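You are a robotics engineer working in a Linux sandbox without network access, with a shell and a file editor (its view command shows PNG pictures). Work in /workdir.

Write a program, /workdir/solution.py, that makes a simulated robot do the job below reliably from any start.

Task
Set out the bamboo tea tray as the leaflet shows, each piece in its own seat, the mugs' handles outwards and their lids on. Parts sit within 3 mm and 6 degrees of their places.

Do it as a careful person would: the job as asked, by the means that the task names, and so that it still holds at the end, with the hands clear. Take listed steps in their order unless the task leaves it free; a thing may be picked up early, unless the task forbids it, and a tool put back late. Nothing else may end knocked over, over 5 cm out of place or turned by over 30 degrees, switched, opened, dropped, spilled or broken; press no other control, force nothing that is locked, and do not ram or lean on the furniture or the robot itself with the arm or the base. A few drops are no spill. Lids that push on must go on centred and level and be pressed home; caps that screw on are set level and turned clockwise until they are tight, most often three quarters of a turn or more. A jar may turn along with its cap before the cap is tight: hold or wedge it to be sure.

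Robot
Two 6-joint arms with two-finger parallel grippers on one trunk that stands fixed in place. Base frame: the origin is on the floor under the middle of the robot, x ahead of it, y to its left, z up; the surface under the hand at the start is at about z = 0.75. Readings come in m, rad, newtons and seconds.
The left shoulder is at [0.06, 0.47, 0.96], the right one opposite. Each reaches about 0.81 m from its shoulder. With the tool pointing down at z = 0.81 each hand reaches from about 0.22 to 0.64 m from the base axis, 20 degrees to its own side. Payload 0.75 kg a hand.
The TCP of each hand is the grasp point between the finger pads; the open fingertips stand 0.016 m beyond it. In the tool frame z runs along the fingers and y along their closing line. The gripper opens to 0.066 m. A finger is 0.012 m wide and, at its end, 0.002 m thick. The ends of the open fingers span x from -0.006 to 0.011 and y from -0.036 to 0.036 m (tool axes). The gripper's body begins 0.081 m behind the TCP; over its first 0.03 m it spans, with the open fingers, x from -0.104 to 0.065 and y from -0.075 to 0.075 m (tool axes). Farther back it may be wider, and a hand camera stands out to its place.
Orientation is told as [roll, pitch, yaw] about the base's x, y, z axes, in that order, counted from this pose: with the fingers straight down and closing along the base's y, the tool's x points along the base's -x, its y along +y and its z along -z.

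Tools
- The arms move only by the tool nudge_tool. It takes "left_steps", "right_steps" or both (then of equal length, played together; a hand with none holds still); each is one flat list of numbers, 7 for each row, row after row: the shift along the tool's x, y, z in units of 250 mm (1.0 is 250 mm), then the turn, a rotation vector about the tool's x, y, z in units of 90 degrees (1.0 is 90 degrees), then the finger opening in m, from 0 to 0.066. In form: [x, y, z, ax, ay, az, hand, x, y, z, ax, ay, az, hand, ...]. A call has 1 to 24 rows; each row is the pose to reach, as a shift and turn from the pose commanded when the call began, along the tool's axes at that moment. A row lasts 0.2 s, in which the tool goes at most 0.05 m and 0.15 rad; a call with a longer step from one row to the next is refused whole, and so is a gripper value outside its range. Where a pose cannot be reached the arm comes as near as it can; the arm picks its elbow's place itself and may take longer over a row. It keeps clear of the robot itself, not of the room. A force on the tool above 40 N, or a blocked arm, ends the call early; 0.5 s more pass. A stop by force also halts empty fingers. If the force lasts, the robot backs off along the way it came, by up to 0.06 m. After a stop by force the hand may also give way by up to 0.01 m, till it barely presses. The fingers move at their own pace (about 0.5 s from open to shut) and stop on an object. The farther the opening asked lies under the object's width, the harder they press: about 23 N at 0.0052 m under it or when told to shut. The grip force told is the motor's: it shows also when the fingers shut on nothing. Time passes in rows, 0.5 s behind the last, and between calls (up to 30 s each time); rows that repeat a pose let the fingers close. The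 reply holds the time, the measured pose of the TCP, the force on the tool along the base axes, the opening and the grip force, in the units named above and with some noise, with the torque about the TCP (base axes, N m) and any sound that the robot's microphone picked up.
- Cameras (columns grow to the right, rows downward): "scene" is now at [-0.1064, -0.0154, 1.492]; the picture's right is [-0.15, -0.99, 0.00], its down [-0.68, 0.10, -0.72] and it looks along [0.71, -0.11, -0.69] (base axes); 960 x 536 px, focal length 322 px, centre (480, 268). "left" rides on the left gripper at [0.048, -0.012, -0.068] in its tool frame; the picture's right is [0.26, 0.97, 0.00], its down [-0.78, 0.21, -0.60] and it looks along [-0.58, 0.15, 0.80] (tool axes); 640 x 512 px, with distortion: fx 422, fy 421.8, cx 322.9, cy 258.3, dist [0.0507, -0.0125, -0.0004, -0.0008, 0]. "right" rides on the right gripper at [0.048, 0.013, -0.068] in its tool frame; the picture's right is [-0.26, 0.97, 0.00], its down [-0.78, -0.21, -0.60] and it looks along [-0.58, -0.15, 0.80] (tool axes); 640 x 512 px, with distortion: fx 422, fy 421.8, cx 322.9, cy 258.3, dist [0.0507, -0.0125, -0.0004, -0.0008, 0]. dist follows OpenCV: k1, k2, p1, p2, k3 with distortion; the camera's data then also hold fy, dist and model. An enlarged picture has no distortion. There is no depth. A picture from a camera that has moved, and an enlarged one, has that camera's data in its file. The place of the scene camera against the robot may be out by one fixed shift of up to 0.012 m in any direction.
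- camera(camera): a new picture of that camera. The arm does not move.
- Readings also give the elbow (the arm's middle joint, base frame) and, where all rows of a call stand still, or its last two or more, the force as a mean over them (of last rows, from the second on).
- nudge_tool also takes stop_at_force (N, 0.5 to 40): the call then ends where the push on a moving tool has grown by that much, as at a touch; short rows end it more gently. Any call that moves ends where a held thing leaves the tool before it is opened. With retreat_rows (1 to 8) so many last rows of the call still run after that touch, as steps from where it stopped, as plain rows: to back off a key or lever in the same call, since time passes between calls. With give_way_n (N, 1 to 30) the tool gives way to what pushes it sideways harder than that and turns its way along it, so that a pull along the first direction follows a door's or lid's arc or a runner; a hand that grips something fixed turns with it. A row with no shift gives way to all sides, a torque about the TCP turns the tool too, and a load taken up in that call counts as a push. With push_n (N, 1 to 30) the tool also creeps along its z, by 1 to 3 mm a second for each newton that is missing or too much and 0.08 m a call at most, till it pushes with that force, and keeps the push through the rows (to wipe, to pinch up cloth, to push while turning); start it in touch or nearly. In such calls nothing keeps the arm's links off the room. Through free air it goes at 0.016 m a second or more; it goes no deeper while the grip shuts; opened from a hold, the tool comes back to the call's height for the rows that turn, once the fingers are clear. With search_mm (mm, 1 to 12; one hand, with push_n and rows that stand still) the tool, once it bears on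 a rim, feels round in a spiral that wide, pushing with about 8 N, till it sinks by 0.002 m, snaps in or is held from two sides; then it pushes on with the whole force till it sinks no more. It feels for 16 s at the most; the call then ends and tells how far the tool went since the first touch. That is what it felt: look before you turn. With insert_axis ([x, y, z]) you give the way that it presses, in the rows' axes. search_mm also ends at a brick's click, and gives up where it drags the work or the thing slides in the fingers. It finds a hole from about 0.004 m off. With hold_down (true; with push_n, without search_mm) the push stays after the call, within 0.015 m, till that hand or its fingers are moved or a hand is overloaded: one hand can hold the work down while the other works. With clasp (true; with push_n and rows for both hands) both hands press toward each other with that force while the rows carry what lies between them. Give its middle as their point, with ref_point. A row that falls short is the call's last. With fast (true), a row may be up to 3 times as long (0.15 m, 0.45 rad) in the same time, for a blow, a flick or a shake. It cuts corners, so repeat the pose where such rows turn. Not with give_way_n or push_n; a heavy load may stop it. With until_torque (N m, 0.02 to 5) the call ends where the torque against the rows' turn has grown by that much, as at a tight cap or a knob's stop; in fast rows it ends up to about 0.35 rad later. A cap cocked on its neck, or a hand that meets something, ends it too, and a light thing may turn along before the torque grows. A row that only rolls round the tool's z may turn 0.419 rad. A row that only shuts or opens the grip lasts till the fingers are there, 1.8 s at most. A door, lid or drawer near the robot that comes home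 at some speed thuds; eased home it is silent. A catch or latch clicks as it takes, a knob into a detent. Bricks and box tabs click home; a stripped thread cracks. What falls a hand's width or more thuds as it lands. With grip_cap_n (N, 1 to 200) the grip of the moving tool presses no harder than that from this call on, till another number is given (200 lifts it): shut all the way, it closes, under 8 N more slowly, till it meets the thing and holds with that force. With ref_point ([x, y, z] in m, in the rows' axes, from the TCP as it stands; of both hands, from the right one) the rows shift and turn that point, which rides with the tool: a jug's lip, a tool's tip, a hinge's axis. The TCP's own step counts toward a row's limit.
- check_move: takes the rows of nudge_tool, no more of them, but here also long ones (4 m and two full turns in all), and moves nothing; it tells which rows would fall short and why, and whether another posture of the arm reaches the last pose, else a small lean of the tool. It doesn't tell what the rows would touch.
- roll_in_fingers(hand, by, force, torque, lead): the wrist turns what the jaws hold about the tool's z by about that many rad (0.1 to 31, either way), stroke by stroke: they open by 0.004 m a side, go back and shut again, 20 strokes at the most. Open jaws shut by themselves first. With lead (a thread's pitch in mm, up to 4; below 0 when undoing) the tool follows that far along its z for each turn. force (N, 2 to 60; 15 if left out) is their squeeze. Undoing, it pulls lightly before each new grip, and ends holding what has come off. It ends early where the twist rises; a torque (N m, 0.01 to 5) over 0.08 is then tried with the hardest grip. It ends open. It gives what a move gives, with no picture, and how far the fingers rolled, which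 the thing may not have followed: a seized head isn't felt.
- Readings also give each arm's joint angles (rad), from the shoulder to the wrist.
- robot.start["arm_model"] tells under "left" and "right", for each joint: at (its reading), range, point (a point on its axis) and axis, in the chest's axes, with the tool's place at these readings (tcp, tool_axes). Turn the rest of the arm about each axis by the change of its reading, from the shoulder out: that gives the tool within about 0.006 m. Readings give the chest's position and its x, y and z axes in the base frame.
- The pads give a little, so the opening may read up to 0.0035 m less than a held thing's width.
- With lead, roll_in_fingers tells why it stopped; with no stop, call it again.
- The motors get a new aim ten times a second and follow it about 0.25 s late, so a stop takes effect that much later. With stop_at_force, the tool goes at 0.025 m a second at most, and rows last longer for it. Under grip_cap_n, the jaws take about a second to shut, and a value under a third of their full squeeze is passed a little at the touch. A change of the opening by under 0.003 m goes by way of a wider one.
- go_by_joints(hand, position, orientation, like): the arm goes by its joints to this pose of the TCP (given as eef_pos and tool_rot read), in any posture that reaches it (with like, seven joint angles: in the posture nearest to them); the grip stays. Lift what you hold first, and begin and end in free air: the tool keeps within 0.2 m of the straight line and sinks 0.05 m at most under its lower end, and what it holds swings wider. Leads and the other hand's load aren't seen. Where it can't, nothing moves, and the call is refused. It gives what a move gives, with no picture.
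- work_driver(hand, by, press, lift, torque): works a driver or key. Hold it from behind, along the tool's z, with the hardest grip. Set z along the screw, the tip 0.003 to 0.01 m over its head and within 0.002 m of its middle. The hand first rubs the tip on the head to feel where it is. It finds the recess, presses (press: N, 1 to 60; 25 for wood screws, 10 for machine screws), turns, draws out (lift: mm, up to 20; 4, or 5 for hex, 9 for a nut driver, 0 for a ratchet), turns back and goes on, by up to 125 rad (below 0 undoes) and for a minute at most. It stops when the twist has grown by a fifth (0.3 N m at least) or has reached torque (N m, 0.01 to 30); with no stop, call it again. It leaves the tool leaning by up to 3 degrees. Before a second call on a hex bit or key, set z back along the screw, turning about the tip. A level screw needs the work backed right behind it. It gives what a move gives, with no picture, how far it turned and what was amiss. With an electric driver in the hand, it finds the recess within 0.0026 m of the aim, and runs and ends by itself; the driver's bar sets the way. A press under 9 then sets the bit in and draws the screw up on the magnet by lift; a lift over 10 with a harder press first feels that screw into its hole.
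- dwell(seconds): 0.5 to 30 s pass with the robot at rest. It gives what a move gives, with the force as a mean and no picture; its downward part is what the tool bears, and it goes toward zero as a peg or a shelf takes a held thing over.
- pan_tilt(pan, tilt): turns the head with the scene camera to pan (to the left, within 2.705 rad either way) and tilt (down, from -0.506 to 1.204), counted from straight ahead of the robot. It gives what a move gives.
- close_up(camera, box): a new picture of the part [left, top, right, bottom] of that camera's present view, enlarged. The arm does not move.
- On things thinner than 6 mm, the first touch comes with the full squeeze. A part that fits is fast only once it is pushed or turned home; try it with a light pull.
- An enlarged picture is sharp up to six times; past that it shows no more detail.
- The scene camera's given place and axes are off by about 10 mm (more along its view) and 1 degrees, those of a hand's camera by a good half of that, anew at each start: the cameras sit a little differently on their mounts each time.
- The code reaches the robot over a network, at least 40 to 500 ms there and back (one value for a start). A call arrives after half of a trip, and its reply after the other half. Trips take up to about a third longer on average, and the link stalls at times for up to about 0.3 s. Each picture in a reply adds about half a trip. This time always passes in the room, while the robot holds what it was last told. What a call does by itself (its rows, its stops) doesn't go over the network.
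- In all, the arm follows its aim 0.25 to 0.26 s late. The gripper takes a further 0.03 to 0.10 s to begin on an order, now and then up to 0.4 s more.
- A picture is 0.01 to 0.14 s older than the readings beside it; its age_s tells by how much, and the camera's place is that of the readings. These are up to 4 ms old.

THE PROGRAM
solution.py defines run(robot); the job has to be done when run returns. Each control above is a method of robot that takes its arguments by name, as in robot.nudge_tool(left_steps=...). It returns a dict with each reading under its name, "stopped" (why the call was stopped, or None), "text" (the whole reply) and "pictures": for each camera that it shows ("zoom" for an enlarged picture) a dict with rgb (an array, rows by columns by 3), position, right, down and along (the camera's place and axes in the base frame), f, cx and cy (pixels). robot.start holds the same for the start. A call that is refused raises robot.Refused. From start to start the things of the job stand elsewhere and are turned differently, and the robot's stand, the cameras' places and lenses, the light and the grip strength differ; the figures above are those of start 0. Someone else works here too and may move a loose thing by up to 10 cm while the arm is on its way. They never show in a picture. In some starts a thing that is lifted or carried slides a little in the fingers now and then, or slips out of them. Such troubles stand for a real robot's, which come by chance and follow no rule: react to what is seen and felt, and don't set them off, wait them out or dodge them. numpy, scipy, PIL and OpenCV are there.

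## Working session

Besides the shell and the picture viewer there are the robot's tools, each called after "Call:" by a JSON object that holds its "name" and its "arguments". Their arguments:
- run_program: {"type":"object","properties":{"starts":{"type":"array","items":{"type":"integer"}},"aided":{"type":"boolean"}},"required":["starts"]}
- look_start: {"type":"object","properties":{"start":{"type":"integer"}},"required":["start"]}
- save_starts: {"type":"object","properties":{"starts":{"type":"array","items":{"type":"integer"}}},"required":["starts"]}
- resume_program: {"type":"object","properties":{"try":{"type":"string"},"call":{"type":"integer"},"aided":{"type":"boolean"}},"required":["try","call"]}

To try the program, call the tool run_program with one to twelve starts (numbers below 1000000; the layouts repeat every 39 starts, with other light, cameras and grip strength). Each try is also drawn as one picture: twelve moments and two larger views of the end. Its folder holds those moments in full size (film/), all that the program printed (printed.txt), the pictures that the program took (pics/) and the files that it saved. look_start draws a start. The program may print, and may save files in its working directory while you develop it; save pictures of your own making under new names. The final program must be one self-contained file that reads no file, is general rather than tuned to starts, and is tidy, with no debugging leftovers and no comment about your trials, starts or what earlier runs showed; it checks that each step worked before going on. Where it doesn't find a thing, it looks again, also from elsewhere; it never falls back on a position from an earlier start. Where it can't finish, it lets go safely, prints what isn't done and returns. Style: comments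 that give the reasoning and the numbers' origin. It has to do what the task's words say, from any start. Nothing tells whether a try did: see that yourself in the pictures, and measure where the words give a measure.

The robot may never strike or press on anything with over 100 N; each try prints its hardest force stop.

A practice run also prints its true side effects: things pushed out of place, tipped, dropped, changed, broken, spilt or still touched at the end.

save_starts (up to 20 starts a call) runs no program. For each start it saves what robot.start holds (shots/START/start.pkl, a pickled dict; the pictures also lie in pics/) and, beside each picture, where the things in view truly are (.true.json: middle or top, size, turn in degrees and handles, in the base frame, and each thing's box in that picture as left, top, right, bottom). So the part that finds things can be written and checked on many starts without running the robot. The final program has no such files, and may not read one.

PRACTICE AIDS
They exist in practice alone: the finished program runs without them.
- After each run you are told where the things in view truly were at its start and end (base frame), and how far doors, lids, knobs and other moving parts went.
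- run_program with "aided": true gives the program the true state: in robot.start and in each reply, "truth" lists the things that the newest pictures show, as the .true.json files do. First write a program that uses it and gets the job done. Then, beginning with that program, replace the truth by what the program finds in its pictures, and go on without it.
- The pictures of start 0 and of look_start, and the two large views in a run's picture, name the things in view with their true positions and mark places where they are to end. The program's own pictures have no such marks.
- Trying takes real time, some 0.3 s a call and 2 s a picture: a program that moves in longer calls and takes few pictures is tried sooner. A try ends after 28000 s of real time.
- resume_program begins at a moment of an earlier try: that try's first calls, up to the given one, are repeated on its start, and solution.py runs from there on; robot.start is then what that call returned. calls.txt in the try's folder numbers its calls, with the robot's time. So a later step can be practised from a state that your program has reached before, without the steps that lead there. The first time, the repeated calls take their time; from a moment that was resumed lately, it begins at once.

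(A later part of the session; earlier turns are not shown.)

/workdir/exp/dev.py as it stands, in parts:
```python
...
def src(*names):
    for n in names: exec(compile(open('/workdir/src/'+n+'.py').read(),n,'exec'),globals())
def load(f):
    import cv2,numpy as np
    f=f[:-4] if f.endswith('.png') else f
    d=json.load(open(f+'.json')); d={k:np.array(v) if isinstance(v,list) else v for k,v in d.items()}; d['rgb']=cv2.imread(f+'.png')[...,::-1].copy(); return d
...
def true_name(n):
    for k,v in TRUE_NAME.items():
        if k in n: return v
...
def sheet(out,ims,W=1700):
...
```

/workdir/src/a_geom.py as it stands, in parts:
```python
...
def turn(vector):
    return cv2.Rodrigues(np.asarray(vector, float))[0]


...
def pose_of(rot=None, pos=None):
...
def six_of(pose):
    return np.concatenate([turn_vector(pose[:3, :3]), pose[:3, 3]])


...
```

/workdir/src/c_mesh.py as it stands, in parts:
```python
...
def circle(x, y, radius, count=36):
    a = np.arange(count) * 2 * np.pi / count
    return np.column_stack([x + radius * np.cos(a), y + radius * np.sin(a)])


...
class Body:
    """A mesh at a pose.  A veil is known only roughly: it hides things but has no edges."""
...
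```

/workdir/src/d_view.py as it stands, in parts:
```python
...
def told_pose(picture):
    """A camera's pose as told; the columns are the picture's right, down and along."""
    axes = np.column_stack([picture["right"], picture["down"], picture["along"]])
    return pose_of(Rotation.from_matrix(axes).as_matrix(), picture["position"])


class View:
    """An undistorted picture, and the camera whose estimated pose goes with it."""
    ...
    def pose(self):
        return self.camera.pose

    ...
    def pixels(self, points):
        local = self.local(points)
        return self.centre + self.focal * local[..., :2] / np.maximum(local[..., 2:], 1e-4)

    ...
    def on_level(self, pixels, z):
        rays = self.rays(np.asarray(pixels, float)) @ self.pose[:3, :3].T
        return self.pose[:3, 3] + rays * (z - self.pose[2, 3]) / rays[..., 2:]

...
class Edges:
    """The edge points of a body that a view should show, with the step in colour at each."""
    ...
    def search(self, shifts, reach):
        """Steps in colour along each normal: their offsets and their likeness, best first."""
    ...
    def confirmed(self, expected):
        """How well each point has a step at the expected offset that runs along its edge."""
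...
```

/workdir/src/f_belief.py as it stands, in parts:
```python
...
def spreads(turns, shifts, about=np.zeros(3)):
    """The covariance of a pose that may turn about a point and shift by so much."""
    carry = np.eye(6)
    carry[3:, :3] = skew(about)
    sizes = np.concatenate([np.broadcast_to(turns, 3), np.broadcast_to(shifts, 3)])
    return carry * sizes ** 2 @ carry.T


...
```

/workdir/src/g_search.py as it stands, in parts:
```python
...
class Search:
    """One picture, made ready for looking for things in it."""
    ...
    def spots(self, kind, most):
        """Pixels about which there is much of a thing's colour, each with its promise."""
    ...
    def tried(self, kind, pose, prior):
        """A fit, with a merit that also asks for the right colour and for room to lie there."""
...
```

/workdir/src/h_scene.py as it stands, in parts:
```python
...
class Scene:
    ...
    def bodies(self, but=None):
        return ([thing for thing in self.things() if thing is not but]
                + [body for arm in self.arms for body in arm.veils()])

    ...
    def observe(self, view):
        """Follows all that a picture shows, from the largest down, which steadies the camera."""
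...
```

```bash
cd /workdir; cat src/h_scene.py exp/dev.py exp/t_search.py; cat solution.py
```

```text
# --------------------------------------------------------------------------
# The scene: all things, kept up to date from the pictures.
# --------------------------------------------------------------------------

PIECES = (["red carton", "yellow carton", "green carton", "mug", "mug", "organiser"]
          + ["infuser"] * 2 + ["lid"] * 2 + ["spoon"] * 2 + ["milk"] * 2
          + ["sugar stick"] * 2 + ["coffee stick"] * 2 + ["divider"] * 2)  # the plainest to see first
# The counter's working area, in m about where the tray first lies.
COUNTER_LOW, COUNTER_HIGH = np.array([-0.24, -0.66]), np.array([0.27, 0.64])
CONFIRMED = 0.5  # support of a true fit is 0.6 to 1; that of a chance fit stays under 0.45


class Scene:
    def __init__(self):
        self.belief = Belief()
        self.camera = Frame(self.belief)
        self.boards = [Thing(self.belief, KINDS[name]) for name in ("tray", "left mat", "right mat")]
        self.tray, self.right_mat = self.boards[0], self.boards[2]
        self.pieces = [Thing(self.belief, KINDS[name]) for name in PIECES]
        self.arms = []
        self.home = None  # where the tray was first seen

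    def things(self):
        return [thing for thing in self.boards + self.pieces if thing.known]

    def bodies(self, but=None):
        return ([thing for thing in self.things() if thing is not but]
                + [body for arm in self.arms for body in arm.veils()])

    def on_counter(self, points):
        if self.home is None:
            return np.all(np.abs(points[..., :2] - [0.55, 0]) < [0.45, 0.8], axis=-1)
        local = points[..., :2] - self.home[:2]
        return np.all((local > COUNTER_LOW) & (local < COUNTER_HIGH), axis=-1)

    def ground(self, points):
        """The height of the counter or board under each point; pockets count as filled."""
        height = np.full(len(points), TABLE_Z)
        for board in self.boards:
            if board.known:
                local = apply(inv(board.pose), points)
                for _, middle, half in board.kind.solids:
                    over = np.all(np.abs(local - middle)[:, :2] < half[:2], axis=1)
                    height[over] = np.maximum(height[over], TABLE_Z + middle[2] + half[2])
        return height

    def gap(self, kind, pose):
        """How far a thing could sink before it met the counter or a board."""
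        points = apply(pose, kind.skin)
        return (points[:, 2] - (TABLE_Z if kind.is_board else self.ground(points))).min()

    def has_room(self, kind, pose):
        """Whether a thing could be there: on the counter, and not inside another of its class."""
        points = apply(pose, kind.skin)
        if kind.is_board:
            side = {"tray": 0, "left mat": 1, "right mat": -1}[kind.name]
            return side == 0 or side * (pose[1, 3] - self.home[1]) > 0.2
        gaps = [distances(other.kind.solids, apply(inv(other.pose), points))
                for other in self.pieces if other.known]
        return self.on_counter(pose[:3, 3]) and all(gap.min() > -6 * MM and np.mean(gap < 2 * MM) < 0.25
                                                    for gap in gaps)

    def take(self, view, thing, fit):
        # Model and lens errors: about 0.15 mm, twice that along the line of sight.
        sight = unit(apply(inv(fit.pose), view.pose[:3, 3]) - thing.mesh.middle)
        floor = thing.slack(0.12 * MM / thing.mesh.radius, 0.12 * MM)
        floor[3:, 3:] += np.outer(sight, sight) * (0.004 * thing.mesh.radius + 0.3 * MM) ** 2
        self.belief.absorb(view.camera, thing, fit, floor)
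        thing.misses = 0

    def follow(self, view, thing):
        """Checks a thing against a picture and refines the estimate; None if it is out of sight."""
        others = self.bodies(but=thing)
        doubt = self.belief.doubt(view.camera, thing)
        fit = Fit(view, thing.mesh, thing.pose, doubt + thing.nudge(0.4), others)
        if fit.count < Fit.FEWEST:
            return None
        if fit.support < 0.7:  # it may have been pushed, or have slid in the fingers
            second = Fit(view, thing.mesh, thing.pose, doubt + thing.nudge(4.0), others)
            if second.support > fit.support + 0.12:
                fit = second
        thing.fit = fit
        if fit.support < CONFIRMED:
            thing.misses += fit.count > 0.3 * fit.total and fit.support < 0.4
            return False
        blur = doubt + thing.nudge(0.2)
        surprise = fit.offset @ fit.info @ np.linalg.solve(np.eye(6) + blur @ fit.info, fit.offset)
        if surprise > 20:
            thing.loosen(thing.nudge(3.0))
        self.take(view, thing, fit)
        return True

    def observe(self, view):
        """Follows all that a picture shows, from the largest down, which steadies the camera."""
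        def size(thing):
            pixels = view.pixels(apply(thing.pose, thing.kind.skin))
            depth = view.local(thing.middle)[2]
            share = view.inside(pixels).mean()
            return share * thing.mesh.radius / max(depth, 0.05) if depth > 0 else 0.0

        sizes = {thing: size(thing) for thing in self.things()}
        return {thing: self.follow(view, thing) for thing in sorted(sizes, key=lambda t: -sizes[t])
                if sizes[thing] * view.focal > 7}

    def enter(self, view, thing, fit, parent=None):
        """Takes a newly found thing into the estimate."""
        flat = thing.kind.is_board
        if flat:
            yaw = np.arctan2(fit.pose[1, 0], fit.pose[0, 0])
            pose = pose_of(turn(yaw * Z), np.append(fit.pose[:2, 3], TABLE_Z))
            thing.put(pose, spreads([5e-4, 5e-4, 0.1], [0.03, 0.03, 0.1 * MM]))
        else:
            thing.put(fit.pose, thing.slack(10 * DEG, 4 * MM), parent)
        fit.pull = np.zeros(6)
        self.take(view, thing, fit)

    def holders(self, kind):
        """The places on the right mat that keep sticks and dividers upright."""
        places = RACK_HOLES if "stick" in kind.name else DIVIDER_SLOTS if kind.name == "divider" else []
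        return [self.right_mat.pose @ pose_of(pos=np.array([x, y, MAT_TOP]) * MM)
                for x, y in places if self.right_mat.known]

    def search(self, views, wanted):
        """Looks for things that are not known, taking plain cases first so that they hide less."""
        searches = [Search(view, self) for view in views]
        doubtful = {thing.kind: [] for thing in wanted}

        def accept(kind, fit, least):
            missing = [thing for thing in wanted if thing.kind is kind and not thing.known]
            if missing and fit.merit > least and self.has_room(kind, fit.pose):
                missing[0].fit = fit
                self.enter(fit.view, missing[0], fit)
                for search in searches:
                    search.cover(missing[:1])
            return all(thing.known for thing in missing)

        for stage in (0, 0, 1, 2):
            for kind in doubtful:
                count = sum(thing.kind is kind and not thing.known for thing in wanted)
                for fit in self.candidates(searches, kind, count, stage):
                    doubtful[kind].append(fit)
                    if accept(kind, fit, kind.usual - 0.1):
                        break
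            for kind, fits in doubtful.items() if stage else ():
                for fit in sorted(fits, key=Fit.evidence, reverse=True):
                    accept(kind, fit, kind.usual - 0.2 if stage == 1 else 0.52)

    def candidates(self, searches, kind, count, stage):
        """Fits of a kind of thing, from the most promising spots on."""
        if not count:
            return
        for pose in self.holders(kind) if stage == 0 else ():
            yield max((search.tried(kind, pose, spreads(2 * DEG, 1 * MM)) for search in searches),
                      key=lambda fit: fit.merit)
        spots = [(promise, pixel, search) for search in searches
                 for promise, pixel in search.spots(kind, count + 3)]
        tried = []
        for _, pixel, search in sorted(spots, key=lambda spot: -spot[0]):
            place = search.view.on_level(pixel, TABLE_Z + kind.mesh.middle[2])
            if (len(tried) < count + 3 and search.free[int(pixel[1]), int(pixel[0])]
                    and all(np.linalg.norm(place - other) > kind.girth / 3 for other in tried)):
                tried.append(place)
                yield from filter(None, [search.best(kind, pixel, stage)])
import json,pickle,glob,os,sys,time
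def src(*names):
    for n in names: exec(compile(open('/workdir/src/'+n+'.py').read(),n,'exec'),globals())
def load(f):
    import cv2,numpy as np
    f=f[:-4] if f.endswith('.png') else f
    d=json.load(open(f+'.json')); d={k:np.array(v) if isinstance(v,list) else v for k,v in d.items()}; d['rgb']=cv2.imread(f+'.png')[...,::-1].copy(); return d
def draw(view,targets,bodies,k=1,gain=1.6,crop=None,spacing=3):
    im=(255*np.clip(view.rgb/255*gain,0,1)**0.8).astype(np.uint8)[...,::-1].copy()
    im=cv2.resize(im,None,fx=k,fy=k,interpolation=cv2.INTER_CUBIC if k>1 else cv2.INTER_AREA); P=[]
    for t in targets:
        e=Edges(view,t,[b for b in bodies if b is not t],spacing,1500)
        if len(e):
            e.search(np.zeros((len(e),2)),3); off,w=e.matches(np.zeros(len(e)),1.0); P.append(e.pixels)
            for p,ww in zip((e.pixels+0.5)*k-0.5,w): cv2.circle(im,(int(round(p[0])),int(round(p[1]))),0 if k<2 else 1,(0,255,0) if ww>0.35 else (255,0,255),-1)
    if crop and P:
        P=np.vstack(P); a=np.maximum((P.min(0)-crop)*k,0).astype(int); b=((P.max(0)+crop)*k).astype(int); im=im[a[1]:b[1],a[0]:b[0]]
    return im
TRUE_NAME={'bamboo':'tray','infuser mug':'mug','tea infuser':'infuser','lid':'lid','spoon':'spoon','organiser':'organiser','divider':'divider','milk':'milk','breakfast':'red carton','masala':'yellow carton','mint':'green carton','sugar':'sugar stick','coffee':'coffee stick'}
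def true_name(n):
    for k,v in TRUE_NAME.items():
        if k in n: return v
def compare(thing,truth):
    c=[t for t in truth if true_name(t['name'])==thing.name]
    if not c: return None
    t=min(c,key=lambda t:np.linalg.norm(np.array(t['centre'])-thing.middle)); return (thing.middle-t['centre'])*1e3,t
def sheet(out,ims,W=1700):
    rows=[[]]
    for i in ims:
        if sum(j.shape[1] for j in rows[-1])+i.shape[1]>W and rows[-1]: rows.append([])
        rows[-1].append(i)
    R=[]
    for r in rows:
        h=max(i.shape[0] for i in r); R.append(np.hstack([np.pad(i,((0,h-i.shape[0]),(0,2),(0,0))) for i in r]))
    w=max(r.shape[1] for r in R)
    cv2.imwrite(out,np.vstack([np.pad(r,((0,2),(0,w-r.shape[1]),(0,0))) for r in R]))
exec(open('/workdir/exp/dev.py').read(),globals()); src('a_geom','c_mesh','c_things','d_view','e_kin','f_belief','g_search','h_scene')
cv2.setNumThreads(1)
ims=[]
if os.environ.get('V'):
    ob=Search.best
    def best(self,kind,spot,odd):
        t=time.time(); f=ob(self,kind,spot,odd)
        if f: print('    ',kind.name,odd,len(stances(kind,odd)),spot.round(),'%.2f'%f.merit,np.round(getattr(f,'parts',0),2),f.pose[:3,3].round(3),'tilt %.0f'%np.degrees(np.arccos(f.pose[2,2])),'%.1fs'%(time.time()-t))
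        return f
    Search.best=best
for run in sys.argv[1:]:
    d='/workdir/runs/'+run+'/pics/'; start=int(run.split('start')[1]); t0=time.time()
    truth=json.load(open('/workdir/shots/%d/pics/000_scene.true.json'%start))['things']
    sc=Scene(); p=load(d+'005_scene'); sc.camera.put(told_pose(p),spreads(1.2*DEG,[8*MM,8*MM,12*MM]))
    v=View(p,sc.camera); sp=next(Search(v,sc).spots(sc.tray.kind,1)); sc.home=v.on_level(sp[1],0.766); h0=sc.home.round(3)
    views=[View(load(d+'%03d_zoom'%k),sc.camera) for k in (6,7,8)]
    sc.search(views[:1],sc.boards[:1]); sc.home=sc.tray.pose[:3,3].copy()
    sc.search(views,sc.boards[1:])
    for v in views: sc.observe(v)
    print(run,h0,[b.known and '%.2f'%b.fit.support for b in sc.boards],round(time.time()-t0,1))
    sc.search(views,sc.pieces)
    tt=[t for t in truth if 'bamboo' in t['name']][0]; G=sc.tray.pose@inv(pose_of(turn((tt['yaw']+90)*DEG*Z),[*tt['centre'][:2],0.75])); truth=[dict(t,centre=apply(G,np.array(t['centre']))) for t in truth]; off=0
    out=[]
    for t in sc.pieces:
        if not t.known: out.append('MISSING '+t.name); continue
        c=compare(t,truth); tilt=np.degrees(np.arccos(t.pose[2,2]))
        out.append('%s %.2f'%(t.name[:3],t.fit.merit)+(' d%.0f t%.0f/%.0f'%(np.linalg.norm(c[0]-off),tilt,c[1]['tilt']) if c else ' t%.0f'%tilt))
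    print('  ','; '.join(out),' %.1fs'%(time.time()-t0))
    if os.environ.get('K'):
        for t in sc.pieces:
            if t.known and t.name in os.environ['K'].split(','): ims.append(draw(t.fit.view,[t],sc.bodies(),k=3,crop=14,gain=1.9))
    else:
        for v in views[1:]: ims.append(draw(v,sc.things(),sc.bodies()))
sheet('/workdir/tmp/%s.png'%os.environ.get('O','a'),ims,2000)
exec(open('/workdir/exp/dev.py').read(),globals()); src('a_geom','e_kin')
import pickle
def sagband(side,q):
    t=weight_torques(*chain(side,q))
    return (np.array([0,1.1,0,0,-1,0])+np.array([0,3.28,2.4,10,9,20])*t)*1e-3,(np.array([2.5,8,3,3,3.5,4.5])+np.array([0,1.55,1.8,5,5,0])*np.abs(t))*1e-3
def tool(p,yaw=0,tilt=0,az=0): return pose_of(turn(az*Z)@turn(-tilt*Y)@turn((yaw-az)*Z)@FINGERS_DOWN,p)
class A:
    def __init__(s,robot,side): s.r,s.side=robot,side; s.w=0.066
    def go(s,T):
        r=s.r.go_by_joints(hand=s.side,position=T[:3,3].tolist(),orientation=Rotation.from_matrix(T[:3,:3]@FINGERS_DOWN).as_euler('xyz').tolist()); s.cmd=T.copy(); s.aim=joints_for(s.side,T)[0]; return r
    def play(s,q,step=0.03,**kw):
        n=1
        while True:
            Ts=[chain(s.side,s.aim+(q-s.aim)*i/n)[0] for i in range(n+1)]
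            if max(max(np.linalg.norm(a[:3,3]-b[:3,3])/step,turn_angle(a,b)/0.1) for a,b in zip(Ts,Ts[1:]))<1: break
            n+=1
        Ts=Ts[1:]
        for k in range(0,len(Ts),12):
            rows=[]
            for T in Ts[k:k+12]: d=six_of(inv(s.cmd)@T); rows+=list(d[3:]/.25)+list(d[:3]/(np.pi/2))+[s.w]
            r=s.r.nudge_tool(**{s.side+'_steps':[float(x) for x in rows]},**kw); s.cmd=T
        s.aim=q; return r
    def to(s,T,**kw): return s.play(joints_for(s.side,T)[0],**kw)
def run(robot):
    out=open('near.txt','w')
    R=A(robot,'right'); Lf=A(robot,'left')
    tray=np.array([t['centre'] for t in robot.start['truth'] if 'bamboo' in t['name']][0]) if isinstance(robot.start['truth'],list) else None
    if tray is None:
        tt=robot.start['truth']; print(type(tt),list(tt)[:5],file=out); out.flush()
        tt=tt.get('things',tt); tray=np.array([t['centre'] for t in tt if 'bamboo' in t['name']][0])
    Lf.go(tool([0.2,0.55,1.1])); R.go(tool([0.2,-0.62,1.1]))
    robot.pan_tilt(pan=float(np.arctan2(tray[1],tray[0]+0.1)),tilt=0.85)
    r=robot.camera(camera='scene'); p=r['pictures']['scene']; TR=[r.get('truth')]
    def zoom(P,f,asp=None):
        d=np.array(P)-p['position']; z=d@p['along']; u=p['cx']+p['f']*(d@p['right'])/z; v=p['cy']+p['f']*(d@p['down'])/z
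        a=480*p['f']/f; b=a*(asp or 536/960)
        r=robot.close_up(camera='scene',box=[int(u-a),int(v-b),int(u+a),int(v+b)]); TR.append(r.get('truth')); return r['pictures']['zoom']
    for y in (0,0.38,-0.38): zoom([tray[0]-0.02,tray[1]+y,0.78],1200)
    z=zoom([tray[0]-0.02,tray[1],0.78],1600,1.0); print('square box ->',z['rgb'].shape,z['f'],file=out)
    pickle.dump(TR,open('truth.pkl','wb'))
    if abs(tray[0]-0.54)<0.01 and 0:
        return
    if abs(tray[0]-0.54)<0.01:
      for tilt,dz in ((0.9,0.035),):
        A1=tool([0.36,0.0,0.95],1.0,tilt,1.0); A2=tool([0.36,0.0,0.95+dz],-1.0,tilt,-1.0); R.w=0.012; Lf.w=0.03
        r=R.to(A1@pose_of(None,[0,0,-0.014])); print(r['text'][:300],file=out)
        Lf.to(shifted(A2@pose_of(None,[0,0,-0.15]),0.05*Z))
        for back in (0.12,0.08,0.05,0.03,0.015,0.0):
            T=A2@pose_of(None,[0,0,-back-0.014]); r=Lf.to(T); print(back,r['stopped'],(np.array(r['left_eef_pos'])-T[:3,3]).round(4),r['left_wrist_force'],[k for k in r if k not in robot.start],file=out)
        print(r['text'][:1200],file=out)
        robot.camera(camera='left'); zoom([0.36,0,0.97],1200)
        Lf.to(A2@pose_of(None,[0,0,-0.12]))
    if abs(tray[0]-0.59)<0.01:
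        # stop semantics on the empty left mug pocket
        Lf.w=0.0; P=np.array([tray[0]-0.062,tray[1]+0.096,0.754]); T=tool(P+[0,0,0.15],-0.5); Lf.to(T); T=tool(P+[0,0,0.06],-0.5); Lf.to(T)
        for k,kw in enumerate([dict(stop_at_force=6),dict(stop_at_force=12)]):
            r=Lf.to(tool(P+[0,0,0.0],-0.5),step=0.006,**kw); print('STOP',r['text'][:900],file=out)
            for i in range(2):
                r=robot.nudge_tool(left_steps=[0,0,-0.04/.25,0,0,0,0.0]*2); print('up',r['left_eef_pos'],r['left_tool_rot'],r['left_wrist_force'],file=out)
            try: print(robot.check_move(left_steps=[0,0,0,0,0,0,0.0])['text'][:400],file=out)
            except Exception as e: print(e,file=out)
            try: r=Lf.go(T); print('sync',r['left_eef_pos'],T[:3,3],r['time'],file=out)
            except Exception as e: print(e,file=out); break
    out.close()
```

View /workdir/runs/007_start0/pics/006_zoom.png

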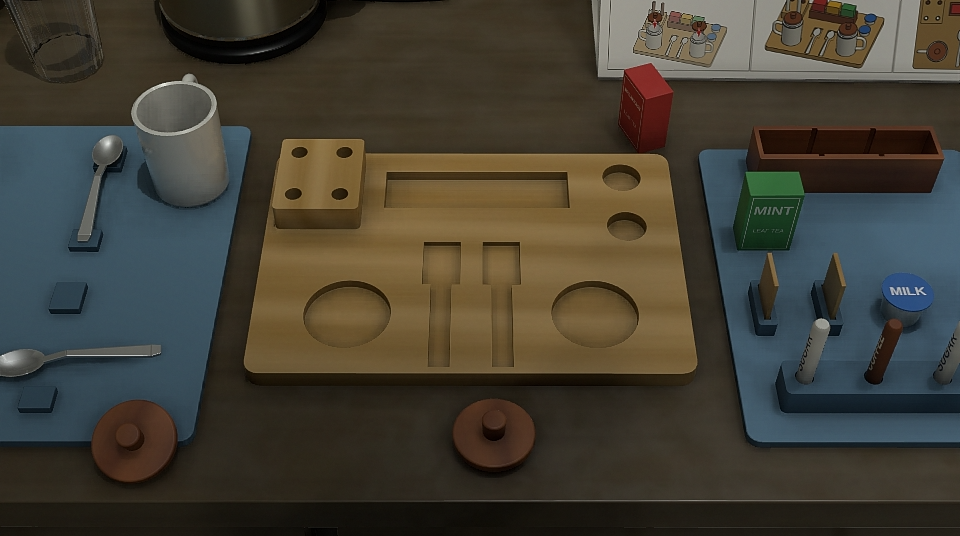

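```bash
cd /workdir; export OMP_NUM_THREADS=1 OPENBLAS_NUM_THREADS=1; (K=organiser,lid O=a python3 exp/t_search.py 007_start{0,5,9,11} > tmp/a.txt &  K=organiser,lid O=b python3 exp/t_search.py 007_start{14,17,18} > tmp/b.txt; wait); cat tmp/a.txt tmp/b.txt; python3 -c "
import json
t=json.load(open('shots/0/pics/000_scene.true.json'))
for x in t['things']: print({k:v for k,v in x.items() if k!='box'})
print([k for k in t])"
```

```text
007_start0 [ 0.534 -0.001  0.766] ['0.84', '0.62', '0.67'] 5.7
   red 0.85 d2 t0/0; yel 0.85 d2 t93/90; gre 0.73 t0; mug 0.95 d1 t0/0; mug 0.91 d4 t10/10; org 0.69 d1 t88/0; inf 0.85 d2 t0/0; inf 0.76 d3 t19/19; lid 0.70 d1 t20/20; lid 0.63 d11 t2/0; spo 0.75 d1 t2/0; spo 0.91 d5 t2/0; mil 0.85 d2 t1/0; mil 0.81 d2 t1/0; sug 0.80 t0; sug 0.88 t1; cof 0.92 t0; cof 0.93 t1; div 0.97 d1 t1/0; div 0.63 d1 t1/0  28.0s
007_start5 [0.559 0.081 0.766] ['0.84', '0.64', '0.71'] 3.6
   red 0.57 d3 t1/0; yel 0.87 d3 t1/0; gre 0.56 t0; mug 0.95 d2 t0/0; mug 0.92 d3 t0/0; org 0.78 d4 t179/0; inf 0.93 d1 t0/0; inf 0.76 d1 t0/0; lid 0.88 d5 t18/17; lid 0.66 d4 t8/0; spo 0.98 d8 t33/33; MISSING spoon; mil 0.85 d2 t1/0; mil 0.93 d2 t22/24; sug 0.88 t1; sug 0.89 t0; cof 0.90 t0; cof 0.87 t0; div 0.69 d1 t1/0; div 0.69 d1 t0/0  34.5s
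007_start9 [ 0.406 -0.019  0.766] ['0.84', '0.69', '0.65'] 4.3
   red 0.81 d1 t1/0; yel 0.82 d5 t1/0; gre 0.89 t0; mug 0.87 d1 t9/10; mug 0.93 d1 t0/0; org 0.88 d2 t87/0; inf 0.77 d1 t0/0; inf 0.87 d2 t0/0; lid 0.83 d2 t1/0; lid 0.67 d8 t10/0; spo 0.80 d3 t1/0; spo 0.79 d2 t0/0; mil 0.92 d1 t1/0; mil 0.75 d2 t82/79; sug 0.93 t0; sug 0.92 t0; cof 0.91 t0; cof 0.91 t1; div 0.87 d1 t1/0; div 0.91 d1 t1/0  13.0s
007_start11 [0.472 0.014 0.766] ['0.87', '0.64', '0.66'] 3.9
   red 0.91 d3 t3/0; yel 0.91 d1 t0/0; gre 0.78 t0; mug 0.86 d2 t13/13; mug 0.89 d5 t11/10; org 0.66 d29 t152/0; inf 0.78 d1 t0/0; inf 0.74 d2 t0/0; lid 0.87 d1 t1/1; lid 0.83 d2 t1/0; spo 0.77 d2 t2/0; spo 0.89 d1 t1/0; mil 0.93 d1 t0/0; mil 0.90 d2 t0/0; sug 0.90 t0; sug 0.65 t0; cof 0.90 t0; cof 0.87 t0; div 0.86 d1 t1/0; div 0.68 d1 t1/0  16.4s
007_start14 [ 0.509 -0.091  0.766] ['0.80', '0.76', '0.65'] 4.0
   red 0.68 d4 t0/0; yel 0.81 d3 t1/0; gre 0.73 t4; mug 0.98 d2 t1/1; mug 0.79 d8 t143/48; org 0.82 d6 t179/0; inf 0.88 d1 t0/0; inf 0.72 d1 t0/0; lid 0.83 d1 t1/0; lid 0.74 d3 t0/0; spo 0.83 d2 t1/0; spo 0.95 d6 t5/8; mil 0.92 d1 t0/0; mil 0.83 d1 t1/0; sug 0.80 t0; sug 0.93 t0; cof 0.89 t0; cof 0.85 t0; div 0.79 d1 t1/0; div 0.93 d1 t1/0  21.5s
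007_start17 [ 0.374 -0.067  0.766] ['0.87', '0.57', '0.64'] 6.2
   red 0.90 d5 t0/0; yel 0.81 d5 t0/0; gre 0.79 t1; mug 0.94 d1 t0/0; mug 0.95 d2 t0/0; org 0.92 d6 t180/0; inf 0.78 d1 t0/0; inf 0.72 d2 t0/0; lid 0.85 d2 t0/0; lid 0.81 d1 t0/0; spo 0.82 d2 t1/0; spo 0.80 d7 t1/0; mil 0.93 d2 t1/0; mil 0.98 d2 t0/0; sug 0.82 t0; sug 0.95 t0; cof 0.88 t0; cof 0.86 t0; div 0.81 d1 t1/0; div 0.84 d2 t2/0  15.2s
007_start18 [0.466 0.028 0.766] ['0.83', '0.61', '0.71'] 4.2
   red 0.93 d5 t0/0; yel 0.80 d4 t0/0; gre 0.89 t0; mug 0.95 d1 t0/0; mug 0.96 d1 t0/0; org 0.58 d1 t9/0; inf 0.79 d1 t0/0; inf 0.80 d2 t0/0; lid 0.87 d1 t0/0; lid 0.67 d3 t0/0; spo 0.80 d2 t1/0; spo 0.85 d1 t1/0; mil 0.87 d2 t0/0; mil 0.92 d1 t0/0; sug 0.94 t0; sug 0.94 t0; cof 0.87 t0; cof 0.83 t0; div 0.87 d1 t1/0; div 0.75 d1 t1/0  13.6s
{'name': 'bamboo tea tray', 'centre': [0.54, 0.005, 0.77], 'size': [0.34, 0.24, 0.04], 'yaw': -90.0, 'tilt': 0, 'foot_top_z': [0.75, 0.79]}
{'name': 'infuser mug', 'centre': [0.643, 0.481, 0.794], 'size': [0.1, 0.066, 0.085], 'yaw': 110.0, 'tilt': 10, 'foot_top_z': [0.741, 0.846]}
{'name': 'tea infuser', 'centre': [0.523, 0.533, 0.782], 'size': [0.066, 0.063, 0.064], 'yaw': 150.0, 'tilt': 0, 'foot_top_z': [0.75, 0.814]}
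{'name': 'wooden mug lid', 'centre': [0.358, 0.243, 0.77], 'size': [0.06, 0.06, 0.028], 'yaw': 158.0, 'tilt': 20, 'foot_top_z': [0.744, 0.797]}
{'name': 'tray spoon', 'centre': [0.437, 0.302, 0.764], 'size': [0.026, 0.124, 0.012], 'yaw': 9.0, 'tilt': 0, 'foot_top_z': [0.758, 0.769]}
{'name': 'infuser mug', 'centre': [0.646, 0.246, 0.801], 'size': [0.1, 0.066, 0.085], 'yaw': 0.0, 'tilt': 0, 'foot_top_z': [0.758, 0.843]}
{'name': 'tea infuser', 'centre': [0.407, 0.452, 0.787], 'size': [0.066, 0.063, 0.064], 'yaw': 39.0, 'tilt': 19, 'foot_top_z': [0.742, 0.832]}
{'name': 'wooden mug lid', 'centre': [0.371, -0.012, 0.764], 'size': [0.06, 0.06, 0.028], 'yaw': -171.0, 'tilt': 0, 'foot_top_z': [0.75, 0.778]}
{'name': 'tray spoon', 'centre': [0.615, 0.322, 0.771], 'size': [0.026, 0.124, 0.012], 'yaw': -90.0, 'tilt': 0, 'foot_top_z': [0.765, 0.776]}
{'name': 'tea organiser', 'centre': [0.64, -0.312, 0.778], 'size': [0.154, 0.042, 0.04], 'yaw': -90.0, 'tilt': 0, 'foot_top_z': [0.758, 0.798]}
{'name': 'divider', 'centre': [0.485, -0.222, 0.784], 'size': [0.004, 0.034, 0.052], 'yaw': -90.0, 'tilt': 0, 'foot_top_z': [0.758, 0.81]}
{'name': 'milk portion', 'centre': [0.485, -0.33, 0.771], 'size': [0.039, 0.039, 0.026], 'yaw': -90.0, 'tilt': 0, 'foot_top_z': [0.758, 0.784]}
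{'name': 'divider', 'centre': [0.485, -0.272, 0.784], 'size': [0.004, 0.034, 0.052], 'yaw': -90.0, 'tilt': 0, 'foot_top_z': [0.758, 0.81]}
{'name': 'milk portion', 'centre': [0.485, -0.4, 0.771], 'size': [0.039, 0.039, 0.026], 'yaw': -90.0, 'tilt': 0, 'foot_top_z': [0.758, 0.784]}
{'name': 'breakfast tea carton', 'centre': [0.701, -0.148, 0.782], 'size': [0.043, 0.027, 0.064], 'yaw': 21.0, 'tilt': 0, 'foot_top_z': [0.75, 0.814]}
{'name': 'masala tea carton', 'centre': [0.399, -0.473, 0.763], 'size': [0.043, 0.027, 0.064], 'yaw': -136.0, 'tilt': 90, 'foot_top_z': [0.75, 0.777]}
['time_s', 'things']
```

```bash
cd /workdir; export OMP_NUM_THREADS=1 OPENBLAS_NUM_THREADS=1; cat > exp/t_true.py <<'EOF'
# fits from the true pose (upright things only) and shows confirmed edges
exec(open('/workdir/exp/dev.py').read(),globals()); src('a_geom','c_mesh','c_things','d_view','e_kin','f_belief','g_search','h_scene')
cv2.setNumThreads(1)
ims=[]; K=os.environ['K'].split(',')
for run in sys.argv[1:]:
    d='/workdir/runs/'+run+'/pics/'; start=int(run.split('start')[1]); t0=time.time()
    truth=json.load(open('/workdir/shots/%d/pics/000_scene.true.json'%start))['things']
    sc=Scene(); p=load(d+'005_scene'); sc.camera.put(told_pose(p),spreads(1.2*DEG,[8*MM,8*MM,12*MM]))
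    v=View(p,sc.camera); sp=next(Search(v,sc).spots(sc.tray.kind,1)); sc.home=v.on_level(sp[1],0.766); h0=sc.home.round(3)
    views=[View(load(d+'%03d_zoom'%k),sc.camera) for k in (6,7,8)]
    sc.search(views[:1],sc.boards[:1]); sc.home=sc.tray.pose[:3,3].copy()
    sc.search(views,sc.boards[1:])
    for v in views: sc.observe(v)
    tt=[t for t in truth if 'bamboo' in t['name']][0]; G=sc.tray.pose@inv(pose_of(turn((tt['yaw']+90)*DEG*Z),[*tt['centre'][:2],0.75]))
    for t in truth:
        n=true_name(t['name'])
        if n in K and t['tilt']<2:
            k=KINDS[n]; R=turn((t['yaw']+(0 if n=='mug' else 90))*DEG*Z); T=G@pose_of(R,np.array(t['centre'])-R@k.mesh.middle)
            v=max(views,key=lambda v:np.min(np.r_[v.pixels(T[:3,3]),v.size-v.pixels(T[:3,3])]))
            s=Search(v,sc); f=s.tried(k,T,spreads(np.array([1.5, 1.5, 3]) * DEG, np.array([2, 2, 1]) * MM, k.mesh.middle))
            print(run,n,'%.2f'%f.merit,np.round(getattr(f,'parts',0),2),f.count,(six_of(inv(T)@f.pose)*[57,57,57,1e3,1e3,1e3]).round(1))
            kk=4; im=cv2.resize((255*np.clip(v.rgb/255*2.0,0,1)**0.8).astype(np.uint8)[...,::-1],None,fx=kk,fy=kk,interpolation=cv2.INTER_CUBIC)
            e=Edges(v,Body(k.mesh,f.pose),sc.bodies(),2.5); e.search(np.zeros((len(e),2)),3); c=e.confirmed(np.zeros(len(e)))
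            for p,w in zip((e.pixels+.5)*kk-.5,c): cv2.circle(im,(int(round(p[0])),int(round(p[1]))),1,(0,255,0) if w>0.5 else (255,0,255),-1)
            a=np.maximum((e.pixels.min(0)-8)*kk,0).astype(int); b=((e.pixels.max(0)+8)*kk).astype(int); ims.append(im[a[1]:b[1],a[0]:b[0]])
sheet('/workdir/tmp/%s.png'%os.environ.get('O','a'),ims,1800)
EOF
K=organiser,lid python3 exp/t_true.py 007_start{0,5,9,14,18}
```

```text
007_start0 lid 0.61 [0.61 0.93 0.6  1.   1.  ] 84 [-0.6 -0.6 -0.6  0.4  0.3 -0.6]
007_start0 organiser 0.50 [0.5  0.83 0.83 0.99 1.  ] 282 [ 0.3 -0.   0.4  0.9 -0.7 -0.7]
007_start5 lid 0.54 [0.54 0.97 0.6  1.   1.  ] 81 [ 0.3 -0.1  0.9  0.3 -0.5 -0.7]
007_start5 organiser 0.45 [0.45 0.72 0.86 0.97 1.  ] 296 [-0.  -0.6  0.1  1.3 -0.9 -0.3]
007_start9 lid 0.83 [0.83 0.96 0.6  1.   1.  ] 94 [0.2 0.5 0.2 0.2 1.5 0.3]
007_start9 lid 0.61 [0.61 0.91 0.61 1.   1.  ] 94 [ 0.8 -0.4  0.7  0.4 -0.6 -0.5]
007_start9 organiser 0.61 [0.61 0.93 0.84 0.99 1.  ] 289 [ 0.3 -0.6  0.3  1.4 -0.5 -1.1]
007_start14 lid 0.83 [0.83 0.96 0.61 1.   1.  ] 92 [ 0.5  0.8 -0.2  0.5  0.9  0.2]
007_start14 lid 0.74 [0.74 0.93 0.6  1.   1.  ] 84 [-0.2 -0.  -0.9 -0.9  2.  -0.2]
007_start14 organiser 0.55 [0.55 0.83 0.83 0.98 1.  ] 274 [ 0.3 -0.5  0.4  1.5 -0.5 -0.9]
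007_start18 lid 0.88 [0.88 0.96 0.6  0.93 1.  ] 92 [-0.  -0.4  0.4 -0.8 -0.9 -0.1]
007_start18 lid 0.63 [0.63 0.96 0.6  1.   1.  ] 94 [-0.5 -1.3 -1.7  0.1 -0.4 -0.5]
007_start18 organiser 0.51 [0.51 0.89 0.79 1.   0.99] 259 [ 0.1 -0.6  0.7  1.2 -0.3 -0.6]
```

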